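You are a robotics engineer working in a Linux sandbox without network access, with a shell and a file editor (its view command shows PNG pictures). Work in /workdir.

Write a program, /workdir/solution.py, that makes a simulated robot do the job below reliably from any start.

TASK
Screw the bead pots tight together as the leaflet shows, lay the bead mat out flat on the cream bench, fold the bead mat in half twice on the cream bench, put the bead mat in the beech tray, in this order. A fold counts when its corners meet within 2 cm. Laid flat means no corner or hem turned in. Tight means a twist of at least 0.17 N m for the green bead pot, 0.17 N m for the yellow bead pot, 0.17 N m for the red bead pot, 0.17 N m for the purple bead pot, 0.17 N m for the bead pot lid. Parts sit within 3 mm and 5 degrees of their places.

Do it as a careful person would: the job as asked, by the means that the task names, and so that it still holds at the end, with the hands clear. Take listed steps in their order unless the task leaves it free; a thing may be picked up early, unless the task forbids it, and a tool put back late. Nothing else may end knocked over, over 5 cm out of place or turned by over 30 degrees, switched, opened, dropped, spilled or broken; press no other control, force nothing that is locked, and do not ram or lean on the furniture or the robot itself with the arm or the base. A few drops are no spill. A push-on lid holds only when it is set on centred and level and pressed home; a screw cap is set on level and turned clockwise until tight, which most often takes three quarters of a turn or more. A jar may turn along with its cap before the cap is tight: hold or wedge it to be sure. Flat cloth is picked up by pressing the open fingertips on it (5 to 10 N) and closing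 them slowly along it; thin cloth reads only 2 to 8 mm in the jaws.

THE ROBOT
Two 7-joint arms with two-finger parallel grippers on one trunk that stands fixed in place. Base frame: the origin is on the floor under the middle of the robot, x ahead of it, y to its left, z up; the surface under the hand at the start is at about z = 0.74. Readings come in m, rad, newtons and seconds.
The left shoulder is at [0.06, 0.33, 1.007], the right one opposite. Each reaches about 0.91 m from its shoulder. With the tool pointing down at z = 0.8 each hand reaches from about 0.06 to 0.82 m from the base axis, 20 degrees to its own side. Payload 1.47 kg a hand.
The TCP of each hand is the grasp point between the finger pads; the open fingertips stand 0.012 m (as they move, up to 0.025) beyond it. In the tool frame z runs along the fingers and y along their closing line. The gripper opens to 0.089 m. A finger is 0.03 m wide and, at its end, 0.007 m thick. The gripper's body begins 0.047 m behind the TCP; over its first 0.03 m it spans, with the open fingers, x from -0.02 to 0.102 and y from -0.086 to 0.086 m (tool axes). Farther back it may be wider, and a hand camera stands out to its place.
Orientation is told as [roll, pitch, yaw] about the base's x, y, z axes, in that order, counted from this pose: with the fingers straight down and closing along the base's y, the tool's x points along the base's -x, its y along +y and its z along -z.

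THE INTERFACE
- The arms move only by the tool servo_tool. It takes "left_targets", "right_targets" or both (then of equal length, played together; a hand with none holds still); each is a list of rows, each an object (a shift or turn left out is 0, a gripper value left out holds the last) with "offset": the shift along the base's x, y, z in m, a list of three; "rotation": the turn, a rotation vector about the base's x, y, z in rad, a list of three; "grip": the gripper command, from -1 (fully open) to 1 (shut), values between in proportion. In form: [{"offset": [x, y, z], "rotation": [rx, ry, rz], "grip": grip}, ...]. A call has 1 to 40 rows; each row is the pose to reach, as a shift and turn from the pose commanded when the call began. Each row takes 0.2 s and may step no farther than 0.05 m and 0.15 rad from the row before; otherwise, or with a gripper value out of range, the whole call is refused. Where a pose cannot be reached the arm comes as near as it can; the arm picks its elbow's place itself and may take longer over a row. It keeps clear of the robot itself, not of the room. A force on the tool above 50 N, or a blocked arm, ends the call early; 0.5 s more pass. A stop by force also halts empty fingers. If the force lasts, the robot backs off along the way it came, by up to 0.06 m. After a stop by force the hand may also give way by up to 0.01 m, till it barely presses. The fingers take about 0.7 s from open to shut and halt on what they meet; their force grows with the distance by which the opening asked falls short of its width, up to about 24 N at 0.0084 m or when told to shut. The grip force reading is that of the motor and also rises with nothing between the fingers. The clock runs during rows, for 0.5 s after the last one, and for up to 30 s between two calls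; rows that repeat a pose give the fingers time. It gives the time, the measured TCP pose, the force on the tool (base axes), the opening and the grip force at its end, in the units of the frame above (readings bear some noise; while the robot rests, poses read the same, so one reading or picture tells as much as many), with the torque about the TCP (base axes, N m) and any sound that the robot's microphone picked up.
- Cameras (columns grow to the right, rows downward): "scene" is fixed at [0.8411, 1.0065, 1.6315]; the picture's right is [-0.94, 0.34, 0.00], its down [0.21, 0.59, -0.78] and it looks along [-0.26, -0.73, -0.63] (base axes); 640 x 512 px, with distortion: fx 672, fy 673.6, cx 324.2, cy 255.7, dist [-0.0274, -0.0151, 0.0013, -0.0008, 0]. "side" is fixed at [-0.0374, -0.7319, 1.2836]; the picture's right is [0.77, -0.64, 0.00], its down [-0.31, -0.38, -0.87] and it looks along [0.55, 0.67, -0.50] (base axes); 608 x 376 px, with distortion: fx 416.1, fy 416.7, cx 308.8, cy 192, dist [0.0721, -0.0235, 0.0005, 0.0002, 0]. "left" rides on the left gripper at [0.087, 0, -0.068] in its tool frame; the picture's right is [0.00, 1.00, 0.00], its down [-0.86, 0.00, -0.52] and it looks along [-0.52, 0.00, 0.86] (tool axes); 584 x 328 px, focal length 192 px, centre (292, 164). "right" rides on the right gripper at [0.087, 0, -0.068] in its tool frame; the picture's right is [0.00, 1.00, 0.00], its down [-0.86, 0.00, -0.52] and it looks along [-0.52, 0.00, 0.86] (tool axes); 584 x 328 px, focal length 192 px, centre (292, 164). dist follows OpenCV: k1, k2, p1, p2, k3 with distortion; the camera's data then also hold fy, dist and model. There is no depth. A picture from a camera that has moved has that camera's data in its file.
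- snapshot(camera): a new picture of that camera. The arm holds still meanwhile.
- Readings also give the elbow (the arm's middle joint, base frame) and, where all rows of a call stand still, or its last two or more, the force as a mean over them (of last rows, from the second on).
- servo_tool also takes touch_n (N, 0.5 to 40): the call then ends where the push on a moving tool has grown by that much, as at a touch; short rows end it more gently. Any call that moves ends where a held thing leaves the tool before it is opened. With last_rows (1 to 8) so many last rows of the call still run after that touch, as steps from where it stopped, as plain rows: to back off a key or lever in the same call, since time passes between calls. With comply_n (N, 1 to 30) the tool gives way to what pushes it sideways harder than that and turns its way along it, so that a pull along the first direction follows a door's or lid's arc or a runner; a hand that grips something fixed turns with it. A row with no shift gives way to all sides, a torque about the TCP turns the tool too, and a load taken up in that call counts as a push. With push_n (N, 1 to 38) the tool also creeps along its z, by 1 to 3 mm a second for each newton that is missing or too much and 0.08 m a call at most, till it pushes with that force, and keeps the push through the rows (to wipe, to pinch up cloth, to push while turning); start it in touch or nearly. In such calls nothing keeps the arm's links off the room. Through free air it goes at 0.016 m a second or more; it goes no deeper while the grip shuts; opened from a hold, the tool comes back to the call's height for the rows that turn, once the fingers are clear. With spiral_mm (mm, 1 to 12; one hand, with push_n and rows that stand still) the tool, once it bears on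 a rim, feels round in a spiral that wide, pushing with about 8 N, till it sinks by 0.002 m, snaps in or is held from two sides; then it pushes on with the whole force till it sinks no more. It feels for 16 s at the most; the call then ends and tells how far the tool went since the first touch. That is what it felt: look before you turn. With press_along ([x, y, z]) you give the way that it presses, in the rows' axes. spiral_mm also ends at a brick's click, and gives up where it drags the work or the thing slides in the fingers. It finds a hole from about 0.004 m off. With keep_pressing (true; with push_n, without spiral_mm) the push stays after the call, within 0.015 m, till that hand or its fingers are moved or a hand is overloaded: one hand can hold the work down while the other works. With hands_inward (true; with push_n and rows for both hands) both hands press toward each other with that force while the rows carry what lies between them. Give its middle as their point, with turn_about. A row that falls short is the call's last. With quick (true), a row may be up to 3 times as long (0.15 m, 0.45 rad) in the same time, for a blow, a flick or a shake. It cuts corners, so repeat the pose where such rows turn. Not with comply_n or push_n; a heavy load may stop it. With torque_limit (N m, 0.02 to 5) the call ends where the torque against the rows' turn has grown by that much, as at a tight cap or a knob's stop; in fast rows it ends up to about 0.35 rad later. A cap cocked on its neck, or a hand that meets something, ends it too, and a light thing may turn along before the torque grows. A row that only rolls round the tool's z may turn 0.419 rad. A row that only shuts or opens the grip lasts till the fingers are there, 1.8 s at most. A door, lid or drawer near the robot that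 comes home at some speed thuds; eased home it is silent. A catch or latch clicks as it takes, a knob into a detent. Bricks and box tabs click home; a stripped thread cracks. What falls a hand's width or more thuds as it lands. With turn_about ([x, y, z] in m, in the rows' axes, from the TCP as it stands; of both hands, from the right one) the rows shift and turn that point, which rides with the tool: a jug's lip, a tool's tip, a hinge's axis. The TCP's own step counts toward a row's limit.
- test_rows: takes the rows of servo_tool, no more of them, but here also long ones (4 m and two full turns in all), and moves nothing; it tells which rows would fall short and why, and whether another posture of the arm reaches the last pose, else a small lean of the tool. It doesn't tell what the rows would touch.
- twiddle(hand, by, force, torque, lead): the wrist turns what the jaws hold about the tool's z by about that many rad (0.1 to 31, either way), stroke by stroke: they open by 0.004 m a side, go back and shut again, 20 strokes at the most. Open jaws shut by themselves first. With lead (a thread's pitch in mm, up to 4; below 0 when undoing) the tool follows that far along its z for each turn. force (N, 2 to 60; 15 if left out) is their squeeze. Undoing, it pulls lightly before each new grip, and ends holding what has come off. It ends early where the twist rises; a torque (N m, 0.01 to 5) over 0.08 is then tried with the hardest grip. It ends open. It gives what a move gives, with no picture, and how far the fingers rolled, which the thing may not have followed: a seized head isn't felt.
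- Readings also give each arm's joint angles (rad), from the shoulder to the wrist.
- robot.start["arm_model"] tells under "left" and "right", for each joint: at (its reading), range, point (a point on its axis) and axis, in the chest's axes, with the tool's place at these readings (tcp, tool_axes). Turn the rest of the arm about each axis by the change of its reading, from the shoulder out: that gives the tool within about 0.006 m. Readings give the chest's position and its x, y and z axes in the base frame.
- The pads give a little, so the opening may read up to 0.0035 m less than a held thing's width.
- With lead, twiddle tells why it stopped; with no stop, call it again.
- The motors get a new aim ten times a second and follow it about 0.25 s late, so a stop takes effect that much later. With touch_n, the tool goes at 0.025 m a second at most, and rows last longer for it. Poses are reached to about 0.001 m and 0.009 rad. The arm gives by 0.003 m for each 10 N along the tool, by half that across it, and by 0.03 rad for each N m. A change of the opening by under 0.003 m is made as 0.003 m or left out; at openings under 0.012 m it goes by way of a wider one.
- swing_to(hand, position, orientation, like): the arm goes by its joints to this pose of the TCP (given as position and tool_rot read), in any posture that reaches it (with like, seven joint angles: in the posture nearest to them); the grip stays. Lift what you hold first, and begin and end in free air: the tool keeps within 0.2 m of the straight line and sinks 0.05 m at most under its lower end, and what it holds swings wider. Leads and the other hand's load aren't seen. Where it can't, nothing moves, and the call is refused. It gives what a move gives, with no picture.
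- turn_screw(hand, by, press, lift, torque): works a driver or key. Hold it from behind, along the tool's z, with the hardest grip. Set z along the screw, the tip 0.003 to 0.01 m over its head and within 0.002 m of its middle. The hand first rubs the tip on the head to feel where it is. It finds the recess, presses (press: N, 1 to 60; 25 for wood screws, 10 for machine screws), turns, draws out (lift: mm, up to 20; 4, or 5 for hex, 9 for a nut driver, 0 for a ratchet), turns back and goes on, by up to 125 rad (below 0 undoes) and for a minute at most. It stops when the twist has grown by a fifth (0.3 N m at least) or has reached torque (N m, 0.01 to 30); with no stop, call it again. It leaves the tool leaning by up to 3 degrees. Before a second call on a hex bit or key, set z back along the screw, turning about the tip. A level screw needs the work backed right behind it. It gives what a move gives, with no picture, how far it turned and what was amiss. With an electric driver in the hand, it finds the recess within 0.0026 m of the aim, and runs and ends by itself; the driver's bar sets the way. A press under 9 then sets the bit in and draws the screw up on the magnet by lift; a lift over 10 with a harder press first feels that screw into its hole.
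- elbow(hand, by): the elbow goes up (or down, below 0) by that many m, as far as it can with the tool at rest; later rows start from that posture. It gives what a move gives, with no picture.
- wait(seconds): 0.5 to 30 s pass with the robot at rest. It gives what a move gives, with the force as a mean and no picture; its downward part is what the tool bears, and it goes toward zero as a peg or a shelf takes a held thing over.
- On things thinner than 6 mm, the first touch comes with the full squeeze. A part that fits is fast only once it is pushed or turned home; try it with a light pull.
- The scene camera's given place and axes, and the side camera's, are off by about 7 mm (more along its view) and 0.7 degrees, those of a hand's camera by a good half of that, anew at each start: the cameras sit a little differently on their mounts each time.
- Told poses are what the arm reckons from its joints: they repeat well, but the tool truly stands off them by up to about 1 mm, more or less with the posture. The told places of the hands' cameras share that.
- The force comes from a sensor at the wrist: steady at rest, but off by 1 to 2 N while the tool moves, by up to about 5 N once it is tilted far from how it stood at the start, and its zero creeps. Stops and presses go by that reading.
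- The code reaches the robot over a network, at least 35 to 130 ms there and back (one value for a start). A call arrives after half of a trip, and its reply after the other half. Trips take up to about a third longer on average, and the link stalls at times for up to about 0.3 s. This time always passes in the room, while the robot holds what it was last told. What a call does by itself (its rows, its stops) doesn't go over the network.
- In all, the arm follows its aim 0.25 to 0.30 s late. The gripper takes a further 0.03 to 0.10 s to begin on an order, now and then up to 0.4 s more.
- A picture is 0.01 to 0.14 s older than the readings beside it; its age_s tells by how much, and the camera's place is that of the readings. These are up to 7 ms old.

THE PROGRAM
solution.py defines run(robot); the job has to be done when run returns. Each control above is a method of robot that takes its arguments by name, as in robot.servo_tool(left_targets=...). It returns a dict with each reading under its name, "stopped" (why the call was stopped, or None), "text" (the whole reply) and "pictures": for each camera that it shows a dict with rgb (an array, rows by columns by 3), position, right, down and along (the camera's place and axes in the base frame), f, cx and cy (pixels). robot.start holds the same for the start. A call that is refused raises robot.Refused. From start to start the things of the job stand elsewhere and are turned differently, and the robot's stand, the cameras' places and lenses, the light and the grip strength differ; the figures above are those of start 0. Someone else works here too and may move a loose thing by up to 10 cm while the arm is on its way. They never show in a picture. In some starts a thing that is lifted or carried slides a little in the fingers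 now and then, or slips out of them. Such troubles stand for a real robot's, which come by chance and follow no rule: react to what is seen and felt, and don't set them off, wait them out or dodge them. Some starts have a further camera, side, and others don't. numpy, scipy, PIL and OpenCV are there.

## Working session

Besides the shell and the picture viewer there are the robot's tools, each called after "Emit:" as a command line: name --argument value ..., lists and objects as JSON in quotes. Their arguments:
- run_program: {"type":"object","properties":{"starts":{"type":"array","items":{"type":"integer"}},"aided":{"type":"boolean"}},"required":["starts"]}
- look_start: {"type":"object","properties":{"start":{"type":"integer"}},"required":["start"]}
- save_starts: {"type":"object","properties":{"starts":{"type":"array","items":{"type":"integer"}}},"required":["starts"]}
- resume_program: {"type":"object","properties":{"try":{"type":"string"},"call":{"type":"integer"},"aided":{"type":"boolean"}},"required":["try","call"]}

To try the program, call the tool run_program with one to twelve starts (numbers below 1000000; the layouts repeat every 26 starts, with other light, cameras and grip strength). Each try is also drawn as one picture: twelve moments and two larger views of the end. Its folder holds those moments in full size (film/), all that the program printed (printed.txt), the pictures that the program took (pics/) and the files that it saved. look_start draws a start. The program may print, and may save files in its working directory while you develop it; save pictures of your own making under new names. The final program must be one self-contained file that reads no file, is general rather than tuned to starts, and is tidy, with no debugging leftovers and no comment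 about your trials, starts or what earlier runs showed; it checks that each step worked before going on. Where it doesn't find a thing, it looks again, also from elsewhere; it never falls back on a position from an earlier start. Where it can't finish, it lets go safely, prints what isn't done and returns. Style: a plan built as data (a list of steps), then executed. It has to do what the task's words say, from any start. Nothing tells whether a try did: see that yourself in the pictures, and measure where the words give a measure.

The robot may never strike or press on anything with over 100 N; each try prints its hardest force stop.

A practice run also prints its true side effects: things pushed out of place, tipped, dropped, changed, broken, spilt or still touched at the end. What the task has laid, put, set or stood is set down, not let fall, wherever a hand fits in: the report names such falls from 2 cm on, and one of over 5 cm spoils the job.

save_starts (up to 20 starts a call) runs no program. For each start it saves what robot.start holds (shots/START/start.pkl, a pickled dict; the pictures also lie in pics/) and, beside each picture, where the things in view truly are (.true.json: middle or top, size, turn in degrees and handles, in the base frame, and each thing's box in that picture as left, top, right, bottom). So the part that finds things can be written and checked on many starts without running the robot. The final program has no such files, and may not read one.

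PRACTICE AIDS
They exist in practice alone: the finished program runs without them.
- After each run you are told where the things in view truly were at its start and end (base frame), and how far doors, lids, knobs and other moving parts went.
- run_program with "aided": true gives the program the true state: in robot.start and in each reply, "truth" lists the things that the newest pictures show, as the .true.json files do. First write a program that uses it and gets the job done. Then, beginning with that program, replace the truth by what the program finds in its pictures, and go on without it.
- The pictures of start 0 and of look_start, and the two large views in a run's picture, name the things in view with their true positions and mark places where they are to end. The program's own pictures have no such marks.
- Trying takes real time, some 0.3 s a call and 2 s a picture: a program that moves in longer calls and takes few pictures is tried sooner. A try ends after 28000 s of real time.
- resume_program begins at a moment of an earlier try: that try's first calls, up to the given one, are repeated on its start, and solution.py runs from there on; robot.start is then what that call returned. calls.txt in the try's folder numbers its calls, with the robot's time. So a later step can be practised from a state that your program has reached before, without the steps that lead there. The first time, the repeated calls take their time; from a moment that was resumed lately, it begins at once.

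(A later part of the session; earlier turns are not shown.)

Emit:
run_program --starts '[52,53,54,56,57,58,59,60,61,63,64,65]' --aided true

```text
start 52: the program ran to its end; ended at 836 s after 531 calls; force stops 0; side effects: none; picture: runs/093_start52/film.png
truly, at the start (base frame, m): blue bead pot middle [0.578, 0.153, 0.756], turned 87.0 degrees; green bead pot middle [0.674, -0.043, 0.756], turned 127.0 degrees; yellow bead pot middle [0.494, 0.053, 0.756], turned -48.0 degrees; red bead pot middle [0.559, -0.067, 0.756], turned -78.0 degrees; purple bead pot middle [0.683, -0.249, 0.756], turned 137.0 degrees; bead pot lid middle [0.775, 0.319, 0.747], turned 41.0 degrees; bead mat middle [0.519, 0.259, 0.76], its own corners [[0.529, 0.393, 0.741], [0.552, 0.291, 0.741], [0.532, 0.222, 0.785], [0.523, 0.31, 0.795]], 25% lying open; cream bench top [0.637, -0.04, 0.74], turned -90.0 degrees; beech tray top [0.488, -0.334, 0.745], turned -86.0 degrees; beech tray middle [0.488, -0.334, 0.752], turned -86.0 degrees
truly, at the end (base frame, m): blue bead pot middle [0.719, 0.392, 0.756], turned -31.0 degrees; green bead pot middle [0.719, 0.392, 0.782], turned 20.0 degrees; yellow bead pot middle [0.719, 0.392, 0.808], turned -155.0 degrees; red bead pot middle [0.719, 0.392, 0.834], turned -149.0 degrees; purple bead pot middle [0.719, 0.392, 0.86], turned 39.0 degrees; bead pot lid middle [0.719, 0.392, 0.877], turned -72.0 degrees; bead mat middle [0.505, -0.31, 0.752], its own corners [[0.588, -0.253, 0.749], [0.572, -0.24, 0.755], [0.582, -0.243, 0.746], [0.582, -0.248, 0.746]], 25% lying open; cream bench top [0.637, -0.04, 0.74], turned -90.0 degrees; beech tray top [0.488, -0.333, 0.745], turned -86.0 degrees; beech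 tray middle [0.488, -0.333, 0.752], turned -86.0 degrees; bead pot leaflet middle [0.831, -0.04, 0.873], turned -90.0 degrees
The job is done.

start 53: the program ran to its end; ended at 1003 s after 611 calls; force stops 0; side effects: bm mat is still touched; picture: runs/093_start53/film.png
truly, at the start (base frame, m): blue bead pot middle [0.68, 0.045, 0.756], turned 33.0 degrees; green bead pot middle [0.55, -0.114, 0.756], turned 75.0 degrees; yellow bead pot middle [0.698, -0.042, 0.756], turned 26.0 degrees; red bead pot middle [0.708, -0.189, 0.756], turned -26.0 degrees; purple bead pot middle [0.742, -0.351, 0.756], turned -1.0 degrees; bead pot lid middle [0.685, 0.227, 0.747], turned 114.0 degrees; bead mat middle [0.5, 0.12, 0.758], its own corners [[0.559, 0.247, 0.741], [0.541, 0.131, 0.741], [0.497, 0.084, 0.777], [0.529, 0.149, 0.784]], 28% lying open; cream bench top [0.687, -0.14, 0.74], turned -90.0 degrees; beech tray top [0.556, -0.384, 0.745], turned -85.0 degrees; beech tray middle [0.556, -0.384, 0.752], turned -85.0 degrees
truly, at the end (base frame, m): blue bead pot middle [0.719, 0.331, 0.756], turned -28.0 degrees; green bead pot middle [0.719, 0.331, 0.782], turned 18.0 degrees; yellow bead pot middle [0.719, 0.331, 0.808], turned -45.0 degrees; red bead pot middle [0.719, 0.331, 0.834], turned -107.0 degrees; purple bead pot middle [0.719, 0.331, 0.86], turned -28.0 degrees; bead pot lid middle [0.719, 0.331, 0.877], turned 54.0 degrees; bead mat middle [0.479, 0.01, 0.746], its own corners [[0.347, 0.004, 0.721], [0.636, 0.114, 0.769], [0.427, 0.178, 0.747], [0.431, -0.088, 0.741]], 57% lying open; cream bench top [0.687, -0.14, 0.74], turned -90.0 degrees; beech tray top [0.556, -0.383, 0.745], turned -85.0 degrees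; bead pot leaflet middle [0.881, -0.14, 0.873], turned -90.0 degrees; beech tray middle [0.556, -0.383, 0.752], turned -85.0 degrees
Laying the bead mat out again: the corners of the fold do not meet.
RuntimeError: dev time cap

start 54: the program ran to its end; ended at 317 s after 195 calls; force stops 1, the hardest at 50 N; side effects: none; picture: runs/093_start54/film.png
truly, at the start (base frame, m): blue bead pot middle [0.668, 0.109, 0.756], turned 114.0 degrees; green bead pot middle [0.621, -0.128, 0.756], turned 78.0 degrees; yellow bead pot middle [0.643, 0.021, 0.756], turned -63.0 degrees; red bead pot middle [0.664, 0.211, 0.756], turned -163.0 degrees; purple bead pot middle [0.708, -0.067, 0.756], turned -142.0 degrees; bead pot lid middle [0.889, 0.181, 0.747], turned 157.0 degrees; bead mat middle [0.476, 0.213, 0.756], its own corners [[0.436, 0.335, 0.76], [0.511, 0.237, 0.75], [0.395, 0.079, 0.746], [0.574, 0.27, 0.741]], 35% lying open; cream bench top [0.687, -0.09, 0.74], turned -90.0 degrees; beech tray top [0.605, -0.342, 0.745], turned -82.0 degrees
truly, at the end (base frame, m): blue bead pot middle [0.547, 0.029, 0.756], turned 75.0 degrees; green bead pot middle [0.547, 0.029, 0.782], turned 73.0 degrees; yellow bead pot middle [0.547, 0.029, 0.808], turned -61.0 degrees; red bead pot middle [0.547, 0.029, 0.837], turned -171.0 degrees; purple bead pot middle [0.708, -0.067, 0.756], turned -142.0 degrees; bead pot lid middle [0.889, 0.181, 0.747], turned 157.0 degrees; bead mat middle [0.476, 0.212, 0.756], its own corners [[0.436, 0.335, 0.76], [0.511, 0.236, 0.749], [0.395, 0.079, 0.744], [0.574, 0.27, 0.741]], 35% lying open; cream bench top [0.687, -0.09, 0.74], turned -90.0 degrees; beech tray top [0.605, -0.342,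 0.745], turned -82.0 degrees; bead pot leaflet middle [0.868, -0.098, 0.873], turned -90.0 degrees
Stopped: the red bead pot could not be taken. Not done: screw on the red bead pot; screw on the purple bead pot; screw on the bead pot lid; tighten the tower and stand it aside; lay the bead mat out flat; fold the bead mat once; fold the bead mat again; slide the bead mat to the bench's edge; put the bead mat in the tray.

start 56: the program ran to its end; ended at 1001 s after 620 calls; force stops 0; side effects: bm mat is still touched; picture: runs/093_start56/film.png
truly, at the start (base frame, m): blue bead pot middle [0.572, 0.007, 0.756], turned 175.0 degrees; green bead pot middle [0.719, -0.16, 0.756], turned -52.0 degrees; yellow bead pot middle [0.727, -0.063, 0.756], turned -70.0 degrees; red bead pot middle [0.604, 0.11, 0.756], turned 15.0 degrees; purple bead pot middle [0.552, -0.066, 0.756], turned 10.0 degrees; bead pot lid middle [0.767, 0.317, 0.747], turned 141.0 degrees; bead mat middle [0.5, 0.252, 0.756], its own corners [[0.497, 0.38, 0.765], [0.536, 0.26, 0.755], [0.409, 0.133, 0.781], [0.587, 0.322, 0.741]], 34% lying open; cream bench top [0.687, -0.04, 0.74], turned -90.0 degrees; beech tray top [0.586, -0.394, 0.745], turned -72.0 degrees
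truly, at the end (base frame, m): blue bead pot middle [0.701, 0.491, 0.756], turned 91.0 degrees; green bead pot middle [0.701, 0.491, 0.782], turned -65.0 degrees; yellow bead pot middle [0.701, 0.491, 0.808], turned -134.0 degrees; red bead pot middle [0.701, 0.491, 0.834], turned -55.0 degrees; purple bead pot middle [0.701, 0.491, 0.86], turned -37.0 degrees; bead pot lid middle [0.701, 0.491, 0.877], turned 81.0 degrees; bead mat middle [0.527, -0.004, 0.746], its own corners [[0.401, 0.151, 0.756], [0.421, -0.152, 0.745], [0.59, -0.172, 0.741], [0.654, 0.162, 0.746]], 83% lying open; cream bench top [0.687, -0.04, 0.74], turned -90.0 degrees; beech tray top [0.585, -0.392, 0.745], turned -71.0 degrees; beech tray middle [0.585, -0.392, 0.752], turned -71.0 degrees
Laying the bead mat out again: the corners of the fold do not meet.
RuntimeError: dev time cap

start 57: the program ran to its end; ended at 1004 s after 602 calls; force stops 0; side effects: none; picture: runs/093_start57/film.png
truly, at the start (base frame, m): blue bead pot middle [0.638, 0.153, 0.756], turned -109.0 degrees; green bead pot middle [0.578, -0.086, 0.756], turned -146.0 degrees; yellow bead pot middle [0.689, 0.062, 0.756], turned -84.0 degrees; red bead pot middle [0.68, -0.05, 0.756], turned 56.0 degrees; purple bead pot middle [0.627, -0.207, 0.756], turned 16.0 degrees; bead pot lid middle [0.676, 0.235, 0.747], turned -96.0 degrees; bead mat middle [0.501, 0.263, 0.758], its own corners [[0.486, 0.387, 0.765], [0.543, 0.294, 0.741], [0.506, 0.221, 0.778], [0.516, 0.294, 0.783]], 24% lying open; cream bench top [0.687, -0.04, 0.74], turned -90.0 degrees; beech tray top [0.54, -0.404, 0.745], turned -82.0 degrees; beech tray middle [0.54, -0.404, 0.752], turned -82.0 degrees
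truly, at the end (base frame, m): blue bead pot middle [0.7, 0.502, 0.756], turned -152.0 degrees; green bead pot middle [0.7, 0.502, 0.782], turned 176.0 degrees; yellow bead pot middle [0.7, 0.502, 0.808], turned -144.0 degrees; red bead pot middle [0.7, 0.502, 0.834], turned -9.0 degrees; purple bead pot middle [0.7, 0.502, 0.86], turned -20.0 degrees; bead pot lid middle [0.7, 0.502, 0.877], turned -179.0 degrees; bead mat middle [0.653, -0.023, 0.747], its own corners [[0.632, -0.16, 0.741], [0.627, 0.107, 0.746], [0.497, 0.054, 0.741], [0.667, -0.187, 0.758]], 49% lying open; cream bench top [0.687, -0.04, 0.74], turned -90.0 degrees; beech tray top [0.54, -0.403, 0.745], turned -82.0 degrees; bead pot leaflet middle [0.863, -0.074, 0.873], turned -95.0 degrees; beech tray middle [0.54, -0.403, 0.752], turned -82.0 degrees
Laying the bead mat out again: the corners of the fold do not meet.
RuntimeError: dev time cap

start 58: the program ran to its end; ended at 1003 s after 596 calls; force stops 0; side effects: bm mat is still touched; picture: runs/093_start58/film.png
truly, at the start (base frame, m): blue bead pot middle [0.617, 0.024, 0.756], turned -98.0 degrees; green bead pot middle [0.53, -0.075, 0.756], turned -45.0 degrees; yellow bead pot middle [0.623, 0.273, 0.756], turned -58.0 degrees; red bead pot middle [0.6, 0.109, 0.756], turned -76.0 degrees; purple bead pot middle [0.619, -0.123, 0.756], turned -105.0 degrees; bead pot lid middle [0.51, 0.072, 0.747], turned -37.0 degrees; bead mat middle [0.411, 0.301, 0.756], its own corners [[0.393, 0.424, 0.759], [0.455, 0.324, 0.745], [0.415, 0.253, 0.768], [0.493, 0.348, 0.741]], 28% lying open; cream bench top [0.587, -0.04, 0.74], turned -90.0 degrees; beech tray top [0.518, -0.37, 0.745], turned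 -101.0 degrees; beech tray middle [0.518, -0.37, 0.752], turned -101.0 degrees; bead pot leaflet middle [0.781, -0.04, 0.873], turned -90.0 degrees
truly, at the end (base frame, m): blue bead pot middle [0.696, 0.517, 0.756], turned -151.0 degrees; green bead pot middle [0.696, 0.517, 0.782], turned -88.0 degrees; yellow bead pot middle [0.696, 0.517, 0.808], turned -125.0 degrees; red bead pot middle [0.696, 0.517, 0.834], turned -151.0 degrees; purple bead pot middle [0.696, 0.517, 0.86], turned -174.0 degrees; bead pot lid middle [0.696, 0.517, 0.877], turned -134.0 degrees; bead mat middle [0.437, -0.193, 0.983], its own corners [[0.498, -0.188, 0.959], [0.396, -0.196, 0.786], [0.479, -0.165, 0.871], [0.414, -0.147, 1.132]], 14% lying open; cream bench top [0.587, -0.04, 0.74], turned -90.0 degrees; beech tray top [0.518, -0.37, 0.745], turned -101.0 degrees; beech tray middle [0.518, -0.37, 0.752], turned -101.0 degrees
Laying the bead mat out again: the corners of the fold do not meet.
RuntimeError: dev time cap

start 59: the program ran to its end; ended at 1001 s after 633 calls; force stops 0; side effects: bm mat is still touched; picture: runs/093_start59/film.png
truly, at the start (base frame, m): blue bead pot middle [0.53, -0.156, 0.756], turned -96.0 degrees; green bead pot middle [0.562, -0.325, 0.756], turned -161.0 degrees; yellow bead pot middle [0.413, -0.141, 0.756], turned -90.0 degrees; red bead pot middle [0.503, 0.036, 0.756], turned 82.0 degrees; purple bead pot middle [0.409, -0.246, 0.756], turned -166.0 degrees; bead pot lid middle [0.516, 0.122, 0.747], turned 47.0 degrees; bead mat middle [0.337, 0.106, 0.757], its own corners [[0.37, 0.243, 0.743], [0.377, 0.114, 0.741], [0.332, 0.056, 0.763], [0.417, 0.148, 0.741]], 30% lying open; cream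 bench top [0.537, -0.19, 0.74], turned -90.0 degrees; beech tray top [0.437, -0.53, 0.745], turned -95.0 degrees; beech tray middle [0.437, -0.53, 0.752], turned -95.0 degrees; bead pot leaflet middle [0.728, -0.174, 0.873], turned -89.0 degrees
truly, at the end (base frame, m): blue bead pot middle [0.72, 0.357, 0.756], turned -135.0 degrees; green bead pot middle [0.72, 0.357, 0.782], turned 177.0 degrees; yellow bead pot middle [0.72, 0.357, 0.808], turned -133.0 degrees; red bead pot middle [0.72, 0.357, 0.834], turned 33.0 degrees; purple bead pot middle [0.72, 0.357, 0.86], turned 149.0 degrees; bead pot lid middle [0.72, 0.357, 0.877], turned -6.0 degrees; bead mat middle [0.586, 0.003, 0.909], its own corners [[0.566, 0.177, 0.807], [0.582, -0.163, 0.796], [0.54, -0.123, 0.976], [0.543, 0.133, 0.981]], 24% lying open; cream bench top [0.537, -0.19, 0.74], turned -90.0 degrees; beech tray top [0.437, -0.53, 0.745], turned -95.0 degrees; bead pot leaflet middle [0.728, -0.174, 0.873], turned -89.0 degrees
RuntimeError: dev time cap

start 60: the program ran to its end; ended at 729 s after 452 calls; force stops 0; side effects: none; picture: runs/093_start60/film.png
truly, at the start (base frame, m): blue bead pot middle [0.589, -0.109, 0.756], turned -90.0 degrees; green bead pot middle [0.447, 0.023, 0.756], turned 141.0 degrees; yellow bead pot middle [0.595, 0.112, 0.756], turned 94.0 degrees; red bead pot middle [0.685, 0.299, 0.756], turned -110.0 degrees; purple bead pot middle [0.6, -0.199, 0.756], turned 6.0 degrees; bead pot lid middle [0.547, -0.022, 0.747], turned 167.0 degrees; bead mat middle [0.498, 0.227, 0.758], its own corners [[0.525, 0.357, 0.741], [0.528, 0.238, 0.754], [0.513, 0.171, 0.786], [0.573, 0.285, 0.741]], 29% lying open; cream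 bench top [0.587, -0.04, 0.74], turned -90.0 degrees; beech tray top [0.439, -0.409, 0.745], turned -82.0 degrees; bead pot leaflet middle [0.781, -0.04, 0.873], turned -90.0 degrees; beech tray middle [0.439, -0.409, 0.752], turned -82.0 degrees
truly, at the end (base frame, m): blue bead pot middle [0.7, 0.501, 0.756], turned 160.0 degrees; green bead pot middle [0.7, 0.501, 0.782], turned 28.0 degrees; yellow bead pot middle [0.7, 0.501, 0.808], turned 70.0 degrees; red bead pot middle [0.7, 0.501, 0.834], turned 121.0 degrees; purple bead pot middle [0.7, 0.501, 0.86], turned 53.0 degrees; bead pot lid middle [0.7, 0.501, 0.877], turned 121.0 degrees; bead mat middle [0.443, -0.378, 0.751], its own corners [[0.513, -0.304, 0.748], [0.509, -0.299, 0.748], [0.507, -0.3, 0.758], [0.509, -0.307, 0.746]], 27% lying open; cream bench top [0.587, -0.04, 0.74], turned -90.0 degrees; beech tray top [0.439, -0.407, 0.745], turned -82.0 degrees; beech tray middle [0.439, -0.407, 0.752], turned -82.0 degrees
The job is done.

start 61: the program ran to its end; ended at 1001 s after 594 calls; force stops 0; side effects: bm mat is still touched; picture: runs/093_start61/film.png
truly, at the start (base frame, m): blue bead pot middle [0.425, -0.175, 0.756], turned 50.0 degrees; green bead pot middle [0.513, -0.192, 0.756], turned 8.0 degrees; yellow bead pot middle [0.471, -0.054, 0.756], turned -159.0 degrees; red bead pot middle [0.667, 0.096, 0.756], turned 70.0 degrees; purple bead pot middle [0.432, -0.358, 0.756], turned -14.0 degrees; bead pot lid middle [0.515, 0.062, 0.747], turned -54.0 degrees; bead mat middle [0.379, 0.092, 0.76], its own corners [[0.369, 0.213, 0.755], [0.418, 0.101, 0.753], [0.361, 0.038, 0.789], [0.462, 0.129, 0.741]], 25% lying open; cream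 bench top [0.537, -0.19, 0.74], turned -90.0 degrees; beech tray top [0.432, -0.57, 0.745], turned -99.0 degrees; bead pot leaflet middle [0.721, -0.222, 0.873], turned -92.0 degrees; beech tray middle [0.432, -0.57, 0.752], turned -99.0 degrees
truly, at the end (base frame, m): blue bead pot middle [0.721, 0.356, 0.756], turned 27.0 degrees; green bead pot middle [0.721, 0.356, 0.782], turned -15.0 degrees; yellow bead pot middle [0.721, 0.356, 0.808], turned -173.0 degrees; red bead pot middle [0.721, 0.356, 0.834], turned 54.0 degrees; purple bead pot middle [0.721, 0.356, 0.86], turned -25.0 degrees; bead pot lid middle [0.721, 0.356, 0.877], turned -35.0 degrees; bead mat middle [0.403, 0.01, 0.742], its own corners [[0.282, 0.133, 0.754], [0.281, -0.154, 0.741], [0.53, -0.163, 0.741], [0.484, 0.107, 0.742]], 87% lying open; cream bench top [0.537, -0.19, 0.74], turned -90.0 degrees; beech tray top [0.432, -0.57, 0.745], turned -99.0 degrees; bead pot leaflet middle [0.721, -0.222, 0.873], turned -92.0 degrees; beech tray middle [0.432, -0.57, 0.752], turned -99.0 degrees
RuntimeError: dev time cap

start 63: the program ran to its end; ended at 806 s after 511 calls; force stops 0; side effects: none; picture: runs/093_start63/film.png
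truly, at the start (base frame, m): blue bead pot middle [0.634, -0.041, 0.756], turned 82.0 degrees; green bead pot middle [0.413, -0.046, 0.756], turned -60.0 degrees; yellow bead pot middle [0.555, 0.132, 0.756], turned -67.0 degrees; red bead pot middle [0.584, 0.042, 0.756], turned 88.0 degrees; purple bead pot middle [0.526, -0.113, 0.756], turned 71.0 degrees; bead pot lid middle [0.619, 0.237, 0.747], turned -8.0 degrees; bead mat middle [0.47, 0.307, 0.758], its own corners [[0.419, 0.42, 0.754], [0.502, 0.33, 0.75], [0.48, 0.265, 0.771], [0.494, 0.382, 0.741]], 26% lying open; cream bench top [0.587, -0.04, 0.74], turned -90.0 degrees; beech tray top [0.48, -0.381, 0.745], turned -86.0 degrees; beech tray middle [0.48, -0.381, 0.752], turned -86.0 degrees; bead pot leaflet middle [0.781, -0.04, 0.873], turned -90.0 degrees
truly, at the end (base frame, m): blue bead pot middle [0.695, 0.517, 0.756], turned 34.0 degrees; green bead pot middle [0.695, 0.517, 0.782], turned -98.0 degrees; yellow bead pot middle [0.695, 0.517, 0.808], turned -91.0 degrees; red bead pot middle [0.695, 0.517, 0.834], turned 31.0 degrees; purple bead pot middle [0.695, 0.517, 0.86], turned 14.0 degrees; bead pot lid middle [0.695, 0.517, 0.877], turned -14.0 degrees; bead mat middle [0.484, -0.346, 0.752], its own corners [[0.557, -0.284, 0.747], [0.552, -0.274, 0.746], [0.549, -0.272, 0.746], [0.565, -0.288, 0.746]], 27% lying open; cream bench top [0.587, -0.04, 0.74], turned -90.0 degrees; beech tray top [0.48, -0.382, 0.745], turned -86.0 degrees; beech tray middle [0.48, -0.382, 0.752], turned -86.0 degrees; bead pot leaflet middle [0.781, -0.04, 0.873], turned -90.0 degrees
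The job is done.

start 64: the program ran to its end; ended at 1001 s after 615 calls; force stops 0; side effects: bm mat is still touched; picture: runs/093_start64/film.png
truly, at the start (base frame, m): blue bead pot middle [0.65, 0.034, 0.756], turned 87.0 degrees; green bead pot middle [0.614, -0.092, 0.756], turned -127.0 degrees; yellow bead pot middle [0.699, 0.273, 0.756], turned -32.0 degrees; red bead pot middle [0.618, 0.114, 0.756], turned -32.0 degrees; purple bead pot middle [0.725, 0.039, 0.756], turned -106.0 degrees; bead pot lid middle [0.855, 0.272, 0.747], turned -128.0 degrees; bead mat middle [0.482, 0.24, 0.757], its own corners [[0.438, 0.358, 0.755], [0.514, 0.264, 0.749], [0.418, 0.111, 0.78], [0.562, 0.306, 0.741]], 31% lying open; cream bench top [0.687, -0.04, 0.74], turned -90.0 degrees; beech tray top [0.659, -0.433, 0.745], turned -76.0 degrees
truly, at the end (base frame, m): blue bead pot middle [0.695, 0.511, 0.756], turned 3.0 degrees; green bead pot middle [0.695, 0.511, 0.782], turned 151.0 degrees; yellow bead pot middle [0.695, 0.511, 0.808], turned -142.0 degrees; red bead pot middle [0.695, 0.511, 0.834], turned -110.0 degrees; purple bead pot middle [0.695, 0.511, 0.86], turned -175.0 degrees; bead pot lid middle [0.695, 0.511, 0.877], turned 157.0 degrees; bead mat middle [0.542, -0.062, 0.744], its own corners [[0.505, 0.033, 0.742], [0.498, 0.029, 0.753], [0.5, 0.03, 0.754], [0.506, 0.034, 0.741]], 27% lying open; cream bench top [0.687, -0.04, 0.74], turned -90.0 degrees; beech tray top [0.659, -0.433, 0.745], turned -76.0 degrees; bead pot leaflet middle [0.88, -0.042, 0.873], turned -90.0 degrees; beech tray middle [0.659, -0.433, 0.752], turned -76.0 degrees
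RuntimeError: dev time cap

start 65: the program ran to its end; ended at 315 s after 173 calls; force stops 0; side effects: none; picture: runs/093_start65/film.png
truly, at the start (base frame, m): blue bead pot middle [0.735, -0.088, 0.756], turned 75.0 degrees; green bead pot middle [0.569, -0.136, 0.756], turned -124.0 degrees; yellow bead pot middle [0.681, 0.145, 0.756], turned -92.0 degrees; red bead pot middle [0.738, -0.28, 0.756], turned 175.0 degrees; purple bead pot middle [0.599, -0.248, 0.756], turned 120.0 degrees; bead pot lid middle [0.646, 0.037, 0.747], turned 33.0 degrees; bead mat middle [0.51, 0.161, 0.758], its own corners [[0.494, 0.287, 0.765], [0.547, 0.178, 0.745], [0.504, 0.123, 0.776], [0.55, 0.215, 0.762]], 25% lying open; cream bench top [0.687, -0.14, 0.74], turned -90.0 degrees; beech tray top [0.617, -0.514, 0.745], turned -94.0 degrees
truly, at the end (base frame, m): blue bead pot middle [0.501, -0.01, 0.756], turned 26.0 degrees; green bead pot middle [0.501, -0.01, 0.782], turned -144.0 degrees; yellow bead pot middle [0.689, 0.163, 0.755], turned 138.0 degrees; red bead pot middle [0.738, -0.28, 0.756], turned 175.0 degrees; purple bead pot middle [0.599, -0.248, 0.756], turned 120.0 degrees; bead pot lid middle [0.646, 0.037, 0.747], turned 33.0 degrees; bead mat middle [0.51, 0.161, 0.758], its own corners [[0.494, 0.287, 0.765], [0.547, 0.178, 0.745], [0.504, 0.123, 0.776], [0.55, 0.215, 0.762]], 25% lying open; cream bench top [0.687, -0.14, 0.74], turned -90.0 degrees; beech tray top [0.617, -0.514, 0.745], turned -94.0 degrees; beech tray middle [0.617, -0.514, 0.752], turned -94.0 degrees; bead pot leaflet middle [0.881, -0.14, 0.873], turned -90.0 degrees
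Stopped: the yellow bead pot could not be taken. Not done: screw on the yellow bead pot; screw on the red bead pot; screw on the purple bead pot; screw on the bead pot lid; tighten the tower and stand it aside; lay the bead mat out flat; fold the bead mat once; fold the bead mat again; slide the bead mat to the bench's edge; put the bead mat in the tray.
```

```bash
cd /workdir/dev; cat fl.sh; tail -32 ../runs/093_start54/log.txt | cut -c1-190; echo; tail -42 ../runs/093_start65/log.txt | cut -c1-190
```

```text
#!/bin/bash
# fl.sh RUN regex: the chosen notes of every start, tersely
for d in $(ls -d /workdir/runs/$1_start* | sort -V); do echo "== ${d##*start}"; grep -hE "$2" $d/log.txt | grep -v " travel " | sed -E 's/^\[([0-9]+) [0-9]+s\] /\1 /; s/\[\[[-0-9]+,[-0-9]+,[-0-9]+\],\[[-0-9]+,[-0-9]+,[-0-9]+\]\]//; s/, /,/g; s/ +/ /g; s/\.0\b//g' | cut -c1-${3:-110}; done
[171 284s] search red bead pot [0.569 0.09 ] 0.9508
[171 284s] travel left [([0.569, 0.09, 0.834], np.float64(2.6))]
[172 289s]    travel end [0.191  0.277  1.2691] [ 0.354  0.316  0.082  2.183  0.113  0.302 -0.253]
[173 289s] moved red bead pot [0.569 0.09 ] [0.52  0.143] 0.6897
[173 289s]    fit red bead pot 0.2215
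[173 289s] hover red bead pot left 2.56 0.35 0.074 [0.5109 0.1529] ('err', [-59.1, 50.9])
[173 289s] travel left [([0.511, 0.153, 0.831], np.float64(2.6))]
[174 291s]    travel end [0.172  0.2861 1.2789] [ 0.377  0.239 -0.003  2.164 -0.005  0.738 -0.143]
[175 291s] hover red bead pot left 2.63 0.0 0.074 None None
[176 293s] travel left [([0.58, 0.205, 0.96], -0.1)]
[177 298s]    travel end [0.2072 0.306  1.265 ] [ 0.115  0.349  0.141  1.588 -0.033  1.358 -3.016]
[178 298s] search red bead pot [0.593 0.066] 0.9508
[178 298s] travel left [([0.593, 0.066, 0.831], np.float64(-0.2))]
[179 300s]    travel end [0.2493 0.2581 1.2259] [ 0.323  0.571  0.162  1.669 -0.105  0.913 -2.826]
[180 300s] hover red bead pot left -0.21 0.0 0.074 None None
[181 302s] travel left [([0.58, 0.205, 0.96], -0.1)]
[182 304s]    travel end [0.207  0.306  1.2652] [ 0.113  0.347  0.141  1.592 -0.037  1.351 -3.019]
[183 304s] search red bead pot [0.587 0.048] 0.9288
[183 304s] travel left [([0.587, 0.048, 0.831], np.float64(0.0))]
[184 307s]    travel end [0.246  0.2481 1.224 ] [ 0.379  0.576  0.136  1.655 -0.093  0.916 -2.583]
[185 307s] hover red bead pot left 0.01 0.0 0.074 None None
[186 308s] travel left [([0.58, 0.205, 0.96], -0.1)]
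[187 310s]    travel end [0.207 0.306 1.264] [ 0.115  0.349  0.14   1.587 -0.033  1.36  -3.019]
[188 310s] search red bead pot [0.575 0.015] 0.8973
[188 310s] travel left [([0.575, 0.015, 0.831], np.float64(-0.0))]
[189 313s]    travel end [0.2459 0.2379 1.2201] [ 0.421  0.597  0.157  1.621 -0.112  0.934 -2.576]
[190 313s] hover red bead pot left -0.05 0.0 0.074 None None
[191 315s] travel left [([0.58, 0.205, 0.96], -0.1)]
[192 317s]    travel end [0.2059 0.3029 1.2648] [ 0.148  0.346  0.096  1.592 -0.016  1.353 -3.033]
[193 317s] search red bead pot [ 0.563 -0.036] 0.8246
[193 317s] TROUBLE the red bead pot could not be taken
[195 317s] END B[547,29,16]/0 26:2 26:134 29:110 top[0, 0]/0 open 0.35 top 48 d01,23,03,12,02,13 [125, 262, 154, 195, 260, 72] [[436,335,20],[511,236,9],[395,79,4],[574,270,1]] GAP 262 cpu 1

[132 208s]    fit yellow bead pot 0.2982
[132 208s] hover yellow bead pot left 4.73 0.0 0.074 None None
[133 209s] travel left [([0.585, 0.155, 0.96], -0.2)]
[135 218s]    travel end [0.2179 0.2809 1.2552] [ 0.295  0.412  0.028  1.492  0.002  1.384 -3.044]
[136 218s] search yellow bead pot [0.682 0.163] 0.6453
[136 218s] travel left [([0.682, 0.163, 0.831], np.float64(4.7))]
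[138 227s]    travel end [0.2682 0.186  1.1649] [ 0.742  0.873 -0.717  1.353  0.588  1.133  1.553]
[139 227s]    fit yellow bead pot 0.3195
[139 227s] hover yellow bead pot left 4.74 0.0 0.074 None None
[140 229s] travel left [([0.585, 0.155, 0.96], -0.2)]
[142 238s]    travel end [0.2182 0.2771 1.253 ] [ 0.333  0.417 -0.024  1.48   0.026  1.396 -3.061]
[143 238s] search yellow bead pot [0.682 0.166] 0.638
[143 238s] travel left [([0.682, 0.166, 0.831], np.float64(4.7))]
[145 247s]    travel end [0.2669 0.1839 1.1629] [ 0.752  0.883 -0.745  1.358  0.621  1.14   1.529]
[146 247s]    fit yellow bead pot 0.3178
[146 247s] hover yellow bead pot left 4.74 0.0 0.074 None None
[147 248s] travel left [([0.585, 0.155, 0.96], -0.2)]
[149 257s]    travel end [0.2171 0.2751 1.254 ] [ 0.353  0.414 -0.045  1.489  0.03   1.388 -3.065]
[150 257s] search yellow bead pot [0.682 0.163] 0.6419
[150 257s] travel left [([0.682, 0.163, 0.831], np.float64(4.7))]
[152 266s]    travel end [0.2672 0.185  1.164 ] [ 0.749  0.878 -0.731  1.353  0.599  1.14   1.548]
[153 266s]    fit yellow bead pot 0.3183
[153 266s] hover yellow bead pot left 4.74 0.0 0.074 None None
[154 268s] travel left [([0.585, 0.155, 0.96], -0.2)]
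[156 276s]    travel end [0.215 0.273 1.255] [ 0.375  0.41  -0.072  1.497  0.038  1.377 -3.065]
[157 276s] search yellow bead pot [0.682 0.163] 0.6453
[157 276s] travel left [([0.682, 0.163, 0.831], np.float64(4.7))]
[159 285s]    travel end [0.266  0.182  1.1622] [ 0.764  0.888 -0.752  1.351  0.613  1.143  1.541]
[160 285s]    fit yellow bead pot 0.3191
[160 285s] hover yellow bead pot left 4.74 0.0 0.074 None None
[161 287s] travel left [([0.585, 0.155, 0.96], -0.2)]
[163 296s]    travel end [0.2171 0.276  1.254 ] [ 0.339  0.412 -0.028  1.492  0.028  1.381 -3.061]
[164 296s] search yellow bead pot [0.682 0.163] 0.6508
[164 296s] travel left [([0.682, 0.163, 0.831], np.float64(4.7))]
[166 305s]    travel end [0.2659 0.183  1.163 ] [ 0.761  0.885 -0.75   1.354  0.616  1.141  1.541]
[167 305s]    fit yellow bead pot 0.3254
[167 305s] hover yellow bead pot left 4.74 0.0 0.074 None None
[168 306s] travel left [([0.585, 0.155, 0.96], -0.2)]
[170 315s]    travel end [0.2159 0.2752 1.255 ] [ 0.351  0.412 -0.045  1.492  0.031  1.382 -3.063]
[171 315s] search yellow bead pot [0.682 0.166] 0.6316
[171 315s] TROUBLE the yellow bead pot could not be taken
[173 315s] END B[501,-10,16]/0 26:170 top[0, 0]/0 open 0.25 top 46 d01,23,03,12,02,13 [123, 104, 91, 76, 165, 41] [[494,287,25],[547,178,5],[504,123,36],[550,215,22]] GAP 165 cpu 14.0023
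```

```bash
cd /workdir/dev; cat src/60_pots.py
```

```text
# ---------------------------------------------------------------- the bead pots

NECK, POT_WEIGHT = 0.003, 0.56
SEATING_TWIST, TIGHT_TWIST = 0.07, 0.33
LID_DEPTH, POT_DEPTH, TOWER_DEPTH, TOWER_LIFT = 0.010, 0.023, 0.030, 0.05
HOLDER = Pose(above((0.0, 0.0), TOWER_LIFT + 0.006), math.radians(-100), math.radians(78), FULL_OPENING)


def grip_depth(scene, part):
    """How far down from its top the fingertips hold a part, or the tower."""
    return LID_DEPTH if part is LID else TOWER_DEPTH if scene.top_of(part)[0] is LID else POT_DEPTH


def hang_of(scene, part, pitch=0.0):
    """How far under the TCP the foot of a held part, or of the tower, is."""
    tips = tip_length(2 * POT_RADIUS) * math.cos(pitch) + 0.015 * abs(math.sin(pitch))
    return scene.height(part) - grip_depth(scene, part) + tips


def grasps(worker, part, sides, pitches=(0.0,), liked=None):
    """The grasps that have room around a part, as (cost, side, pose), the best first."""
    scene, found = worker.scene, []
    xy = scene.places[part]
    for side in sides:
        low, high = yaw_range(side, xy)
        poses = [Pose(above(xy, hang_of(scene, part, pitch)), yaw, pitch, width)
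                 for pitch in pitches for width in (0.074, 0.062) for yaw in np.linspace(low, high, 23)]
        for pose in poses:
            if reaches(side, pose, pose.raised(0.06)):
                balls = hand_balls([pose, pose.raised(0.03), pose.raised(0.06)], pose.width)
                gap, mat_gap = scene.gap(balls, part).min(), scene.mat_gap(balls).min()
                sight_line = np.array([*above(xy - 0.045 * toward(pose.yaw), 0.02), 0.015])
                hidden = min(scene.gap(sight_line, part), scene.mat_gap(sight_line[None])[0]) < 0
                turn = abs(pose.yaw - (liked(side) if liked else worker.arms.pose(side).yaw))
                cost = (200 * max(0.02 - gap, 0) + 120 * max(0.015 - mat_gap, 0) + 0.3 * turn + 2 * abs(pose.pitch)
                        + (pose.width < 0.07) + 2 * hidden + 2 * dist(SHOULDER[side][:2], xy))
                found += [(cost, side, pose)] * bool(gap > 0.005)
    return sorted(found, key=lambda grasp: grasp[0])


def pick(worker, part, choices):
    """Takes a part or the tower by the best of choices(); returns the hand, or None if there is no choice."""
    arms, scene = worker.arms, worker.scene
    for _ in range(8):
        if part not in scene.places:
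            worker.search(part)
        if not (found := choices()):
            return None
        _, side, pose = found[0]
        worker.rest(other_side(side))
        worker.travel(side, pose.raised(0.06))
        xy = worker.locate(side, part)
        note("hover", part.name, side, round(pose.yaw, 2), pose.pitch, pose.width, xy, off(part, xy))  # dev
        if xy is None:
            worker.search(part)
            continue
        pose = pose.over(xy)
        if dist(xy, arms.at(side)[:2]) > 0.015 or scene.gap(hand_balls([pose], pose.width), part).min() < 0.003:
            continue
        arms.go(side, pose.raised(grip_depth(scene, part) + 0.008), settle=1)
        xy = None if arms.go(side, pose, step=0.01, touch_n=8) else worker.locate(side, part, close=True)
        note("down", xy, off(part, xy), arms.now["stopped"])  # dev
        if xy is not None and dist(xy, pose.at[:2]) < 0.007:
            arms.go_exactly(side, pose.over(xy))
            if abs(arms.grip(side, 0.0) - 2 * POT_RADIUS) < 0.004:
                worker.hang[side] = arms.pose(side).height
                worker.moved(part)
                return side
            arms.grip(side, pose.width)
        arms.go(side, arms.pose(side).raised(0.06))
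    raise Trouble(f"the {part.name} could not be taken")


def holds(worker, side):
    return worker.hang[side] > 0 and worker.arms.opening(side) > 2 * POT_RADIUS - 0.005


def let_go(worker, side, width=0.07):
    arms = worker.arms
    arms.ease(side)
    arms.grip(side, width)
    worker.hang[side] = 0.0
    arms.go(side, arms.pose(side).raised(0.055))


def carry(worker, side, part, goal):
    """Carries what a hand holds to a pose; if it is lost on the way, its likely place is noted."""
    arms = worker.arms
    stopped = worker.travel(side, goal)
    if holds(worker, side):
        return not stopped
    note("lost", part.name, arms.at(side), stopped)  # dev
    worker.hang[side] = 0.0
    worker.moved(part, arms.at(side))
    arms.go(side, arms.pose(side).raised(0.05, width=FULL_OPENING))
    worker.search(part)
    return False


def put_down(worker, side, part, xy):
    """Sets what a hand holds on the bench; returns whether it got there."""
    arms = worker.arms
    pose, hang = arms.pose(side), worker.hang[side]
    low, high = yaw_range(side, xy)
    poses = [pose.over(xy, hang + 0.025, yaw=yaw) for yaw in np.linspace(low, high, 23)]
    gaps = worker.scene.gap(hand_balls([pose.raised(-0.025) for pose in poses], 0.07)).min(1)
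    costs = [200 * max(0.025 - gap, 0) + 0.3 * abs(goal.yaw - pose.yaw) + 99 * (not reaches(side, goal))
             for goal, gap in zip(poses, gaps)]
    if not carry(worker, side, part, poses[np.argmin(costs)]) and not holds(worker, side):
        return False
    arms.go(side, arms.pose(side).raised(-0.037), step=0.004, touch_n=3)
    worker.moved(part, arms.at(side))
    let_go(worker, side)
    return dist(worker.scene.places[part], xy) < 0.02


def upright_reach(side, xy, margin=0.025):
    """Whether a hand reaches a place (or places) with its fingers down, from the bench to over the tower."""
    return np.minimum(*(spare_reach(side, above(xy, height)) for height in (0.03, 0.22))) > margin


def hands_for(xy):
    return [side for side in SIDES if upright_reach(side, xy, REACH_MARGIN)]


def free_place(scene, part, side, site, near):
    """A place with room, in the reach of this hand and of one that reaches the tower's site."""
    points = scene.grid.points
    served = np.any([upright_reach(hand, points) for hand in hands_for(site)], axis=0)
    away = np.linalg.norm(points - site, axis=-1)
    score = (np.minimum(scene.room(points, part), 0.06) + np.minimum(away, 0.14)
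             - 0.05 * np.linalg.norm(points - near, axis=-1) - ~(served & upright_reach(side, points)))
    return scene.grid.best(score)[0]


def shift(worker, part, site):
    """Moves a part that is hard to get at, or in the way, to an open place."""
    side = pick(worker, part, lambda: grasps(worker, part, SIDES, (0.0, 0.35, -0.35, 0.6, 0.8, 1.0)))
    if side is None:
        raise Trouble(f"no hand can get at the {part.name}")
    put_down(worker, side, part, free_place(worker.scene, part, side, site, worker.arms.at(side)[:2]))


def choose_site(scene):
    """Where the tower is built: with room for the turning hand, and in reach along with the parts."""
    points, blue = scene.grid.points, scene.places[BLUE]
    reach = {side: upright_reach(side, points, 0.035) for side in SIDES}
    fixed = np.min([scene.leaflet.outside(points) - 0.10, scene.tray.outside(points) - 0.05, scene.from_mat - 0.06,
                    -scene.bench.outside(points) - 0.07, points[..., 0] - 0.32], axis=0)
    cost = 100 * np.maximum(-fixed, 0) + 50 * ~reach["left"] + 0.6 * (np.linalg.norm(points - blue, axis=-1) > 0.004)
    for part, xy in scene.places.items():
        away = np.linalg.norm(points - xy, axis=-1)
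        served = np.any([reach[side] & (spare_reach(side, above(xy, 0.03)) > 0.02) for side in SIDES], axis=0)
        cost += 1.2 * ~served + 0.3 * away
        if part is not BLUE:
            cost += 1.5 * (away < room_needed(part)) + 8 * np.maximum(0.14 - away, 0)
    return scene.grid.best(-cost)[0]


def room_needed(part):
    """How far from the tower a part must stand to be fetched when its turn comes."""
    return (0.0, 0.075, 0.085, 0.10, 0.105, 0.105)[TOWER.index(part)]


def stand_base(worker):
    """Clears a site for the tower and stands the lowest pot on it."""
    scene = worker.scene
    site = choose_site(scene)
    note("site", site, {p.name[:3]: round(dist(xy, site), 3) for p, xy in scene.places.items()})  # dev
    for _ in range(12):
        near = [part for part in TOWER[1:] if dist(scene.places[part], site) < room_needed(part) - 0.005]
        if near:
            shift(worker, near[0], site)
        elif dist(scene.places[BLUE], site) < 0.012:
            return
        elif side := pick(worker, BLUE, lambda: grasps(worker, BLUE, hands_for(site))):
            put_down(worker, side, BLUE, site)
        else:
            shift(worker, BLUE, site)
    raise Trouble("no site could be cleared for the tower")


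def screwing_yaw(side, xy):
    """The yaw from which a hand can turn farthest clockwise."""
    return yaw_range(side, xy)[1] - 0.1


def line_up(worker, side, part):
    """Brings the held part exactly over the tower; returns whether it did."""
    arms, scene = worker.arms, worker.scene
    hang = worker.hang[side]
    for _ in range(6):
        xy = scene.places[BLUE]
        if side not in hands_for(xy):
            return False
        over = Pose(above(xy, scene.height(BLUE) + hang + 0.026), screwing_yaw(side, xy))
        if dist(arms.at(side), over.at) > 0.012 and not carry(worker, side, part, over):
            return False
        xy = worker.locate(side, BLUE, close=True)
        held, contrast = Outline(worker.look(side), [part], arms.at(side)[:2], arms.pose(side).height - hang).fit(0.006)
        note("line up", xy, off(BLUE, xy), "held", (held - arms.at(side)[:2]) * 1000, off(part, held), contrast)  # dev
        slid = (held - arms.at(side)[:2]) @ toward(over.yaw)
        if xy is None or contrast < 0.12 or abs(slid) > 0.003 or not holds(worker, side):
            return False
        if dist(xy, held) < 0.012:
            arms.go_exactly(side, over.over(xy - slid * toward(over.yaw)))
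            return True
    return False


def turn_on(worker, side):
    """Sets the held part on the tower's neck and gives it a turn; returns whether the tower then hangs by it."""
    arms, scene = worker.arms, worker.scene
    expected = scene.top_of(BLUE)[1] + POT_PITCH + NECK + worker.hang[side]
    alone = arms.weigh(side)
    arms.go(side, arms.pose(side).raised(-0.037), step=0.004, touch_n=3)
    arms.rows(side, [{}] * 4, push_n=10)
    first = arms.pose(side).height
    note("set on", round(first - expected, 4), arms.read(side, "ft_force"), state())  # dev
    if not holds(worker, side) or not -0.005 < first - expected < 0.0021:
        return False
    arms.roll({side: -4.5}, push_n=10)
    note("turned", round(first - arms.pose(side).height, 4), arms.read(side, "ft_force"), arms.read(side, "ft_torque"), state())  # dev
    turned = arms.pose(side).over(arms.at(side), first)
    arms.go(side, turned.raised(0.013), step=0.005)
    gain = arms.weigh(side) - alone
    note("weigh", gain, gain / len(scene.stack))  # dev
    if not holds(worker, side) or gain < 0.4 * POT_WEIGHT * len(scene.stack):
        return False
    arms.go(side, turned.raised(-0.007), step=0.003, touch_n=2)
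    return True


def seat(arms, side):
    """Turns the part that has taken the thread on, stroke by stroke, till it resists."""
    start = arms.pose(side)
    for _ in range(3):
        arms.ease(side)
        arms.grip(side, 0.062)
        arms.roll({side: 2.8})
        arms.go_exactly(side, arms.pose(side).over(start.at, start.height + 0.001, pitch=0.0, roll=0.0))
        arms.grip(side, 0.0)
        arms.rows(side, [{}] * 3, push_n=12)
        stopped = arms.roll({side: -2.8}, step=0.3, push_n=12, torque_limit=SEATING_TWIST)
        note("seated", arms.read(side, "ft_force"), arms.read(side, "ft_torque"), round(arms.pose(side).yaw - start.yaw, 2), bool(stopped), state())  # dev
        if stopped:
            return


def screw_on(worker, part):
    """Fetches a part and screws it on top of the tower."""
    arms, scene = worker.arms, worker.scene
    for _ in range(6):
        side = pick(worker, part, lambda: grasps(worker, part, hands_for(scene.places[BLUE]),
                                                 liked=lambda hand: screwing_yaw(hand, scene.places[BLUE])))
        if side is None:
            shift(worker, part, scene.places[BLUE])
        elif line_up(worker, side, part) and turn_on(worker, side):
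            seat(arms, side)
            scene.stack.append(part)
            worker.moved(BLUE, arms.at(side))
            let_go(worker, side)
            return
        elif holds(worker, side):
            arms.go(side, arms.pose(side).raised(0.012))
            put_down(worker, side, part, free_place(scene, part, side, scene.places[BLUE], scene.places[BLUE]))
            worker.search(BLUE)
    raise Trouble(f"the {part.name} would not go on")


def holder_poses(xy):
    """Where the right hand waits beside the tower, and where it holds the lowest pot."""
    back = toward(HOLDER.yaw)
    return [HOLDER.over(xy + back * distance) for distance in (0.085, 0.011)]


def tightening_place(scene, near):
    grid = Grid(scene.bench.low + 0.07, scene.bench.high - 0.07, 0.02)
    places = grid.points.reshape(-1, 2)
    places = places[(spare_reach("left", above(places, 0.22)) > 0.03) & (places[:, 0] > 0.34) & (places[:, 1] < 0.42)]

    def cost(xy):
        poses = holder_poses(xy)
        balls = np.concatenate([hand_balls(poses, FULL_OPENING).reshape(-1, 4), [(*above(xy, 0.02), 0.04)],
                                [(*above(xy, 0.2), 0.11)]])
        gap = min(scene.gap(balls, BLUE).min(), scene.mat_gap(balls).min())
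        return (100 * max(0.02 - gap, 0) + 9 * (not reaches("right", *poses)) + dist(xy, near)
                + 2 * dist(xy, (0.47, 0.02)))

    return min(places, key=cost)


def tighten(worker):
    """One hand holds the lowest pot while the other twists the lid, which tightens every joint between them."""
    arms, scene = worker.arms, worker.scene
    for _ in range(5):
        if "left" not in hands_for(scene.places[BLUE]):
            shift(worker, BLUE, np.array([0.45, 0.1]))
        place = tightening_place(scene, scene.places[BLUE])
        square = yaws_like("left", place, HOLDER.yaw)[-1]
        if not pick(worker, BLUE, lambda: grasps(worker, BLUE, ["left"], liked=lambda hand: square + 0.9)):
            continue
        standing = Pose(above(place, worker.hang["left"]), square + 0.9)
        waiting, holding = holder_poses(place)
        if carry(worker, "left", BLUE, standing.raised(0.008)):
            arms.go("left", standing.raised(-0.012), step=0.004, touch_n=3)
            worker.travel("right", waiting.raised(0.1))
            arms.go("right", waiting, step=0.025)
            arms.go("left", standing.over(place, arms.pose("left").height + TOWER_LIFT), step=0.012, settle=1)
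            tight = holds(worker, "left") and twist_held(worker, holding, standing.raised(TOWER_LIFT), square - 0.8)
            arms.go("right", waiting, step=0.02)
            if holds(worker, "left"):
                arms.go("left", standing.raised(0.012), step=0.012)
            worker.rest("right")
            if holds(worker, "left"):
                put_down(worker, "left", BLUE, parking_place(scene) if tight else place)
            else:
                worker.hang["left"] = 0.0
                worker.search(BLUE)
            if tight:
                return
    raise Trouble("the tower could not be tightened")


def regrip(arms, side, pose):
    arms.grip(side, 0.062)
    arms.roll({side: pose.yaw - arms.pose(side).yaw})
    arms.go_exactly(side, pose)
    arms.grip(side, 0.0)


def twist_held(worker, holding, lifted, last_yaw):
    """Shuts the right hand on the lifted tower and twists the lid with the left; returns whether it is tight."""
    arms, twist = worker.arms, 0.0
    if arms.go("right", holding, step=0.015, settle=1, touch_n=10):
        return False
    slack = arms.read("left", "ft_torque")[2]
    if abs(arms.grip("right", 0.0) - 2 * POT_RADIUS) < 0.004:
        note("holding", arms.read("left", "ft_force"), arms.read("right", "ft_force"), slack, arms.read("right", "elbow"), state())  # dev
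        for turn in range(30):
            if turn == 0 or arms.pose("left").yaw < last_yaw:
                regrip(arms, "left", lifted.raised(TOWER_DEPTH - LID_DEPTH))
            arms.roll({"left": -0.3 if twist < 0.25 else -0.15}, step=0.075, settle=1)
            twist = arms.read("left", "ft_torque")[2] - slack
            note("twist", round(twist, 3), round(arms.pose("left").yaw - last_yaw, 2), arms.read("right", "ft_torque"), state())  # dev
            if twist > TIGHT_TWIST or any(abs(arms.opening(side) - 2 * POT_RADIUS) > 0.004 for side in SIDES):
                break
        regrip(arms, "left", lifted)
    arms.grip("right", FULL_OPENING)
    return twist > TIGHT_TWIST


def parking_place(scene):
    """Where the finished tower is farthest from the work on the mat."""
    points, near, line = scene.grid.points, scene.bench.low[0], mat_line(scene)
    work = [Box(np.array([near + 0.18, line - 0.2]), np.array([0.40, 0.84])),
            Box(np.array([near + 0.1, line + 0.2]), np.array([0.26, 0.44]))]
    score = (np.min([np.minimum(box.outside(points), 0.22) for box in work] + [scene.from_mat], axis=0)
             + 3 * np.minimum(scene.room(points, BLUE), 0.06) - ~upright_reach("left", points))
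    return scene.grid.best(score)[0]


def mat_line(scene):
    """The y about which the mat is laid out: as near straight ahead as the tray allows."""
    return max(0.0, scene.tray.corners[:, 1].max() + 0.23)
```

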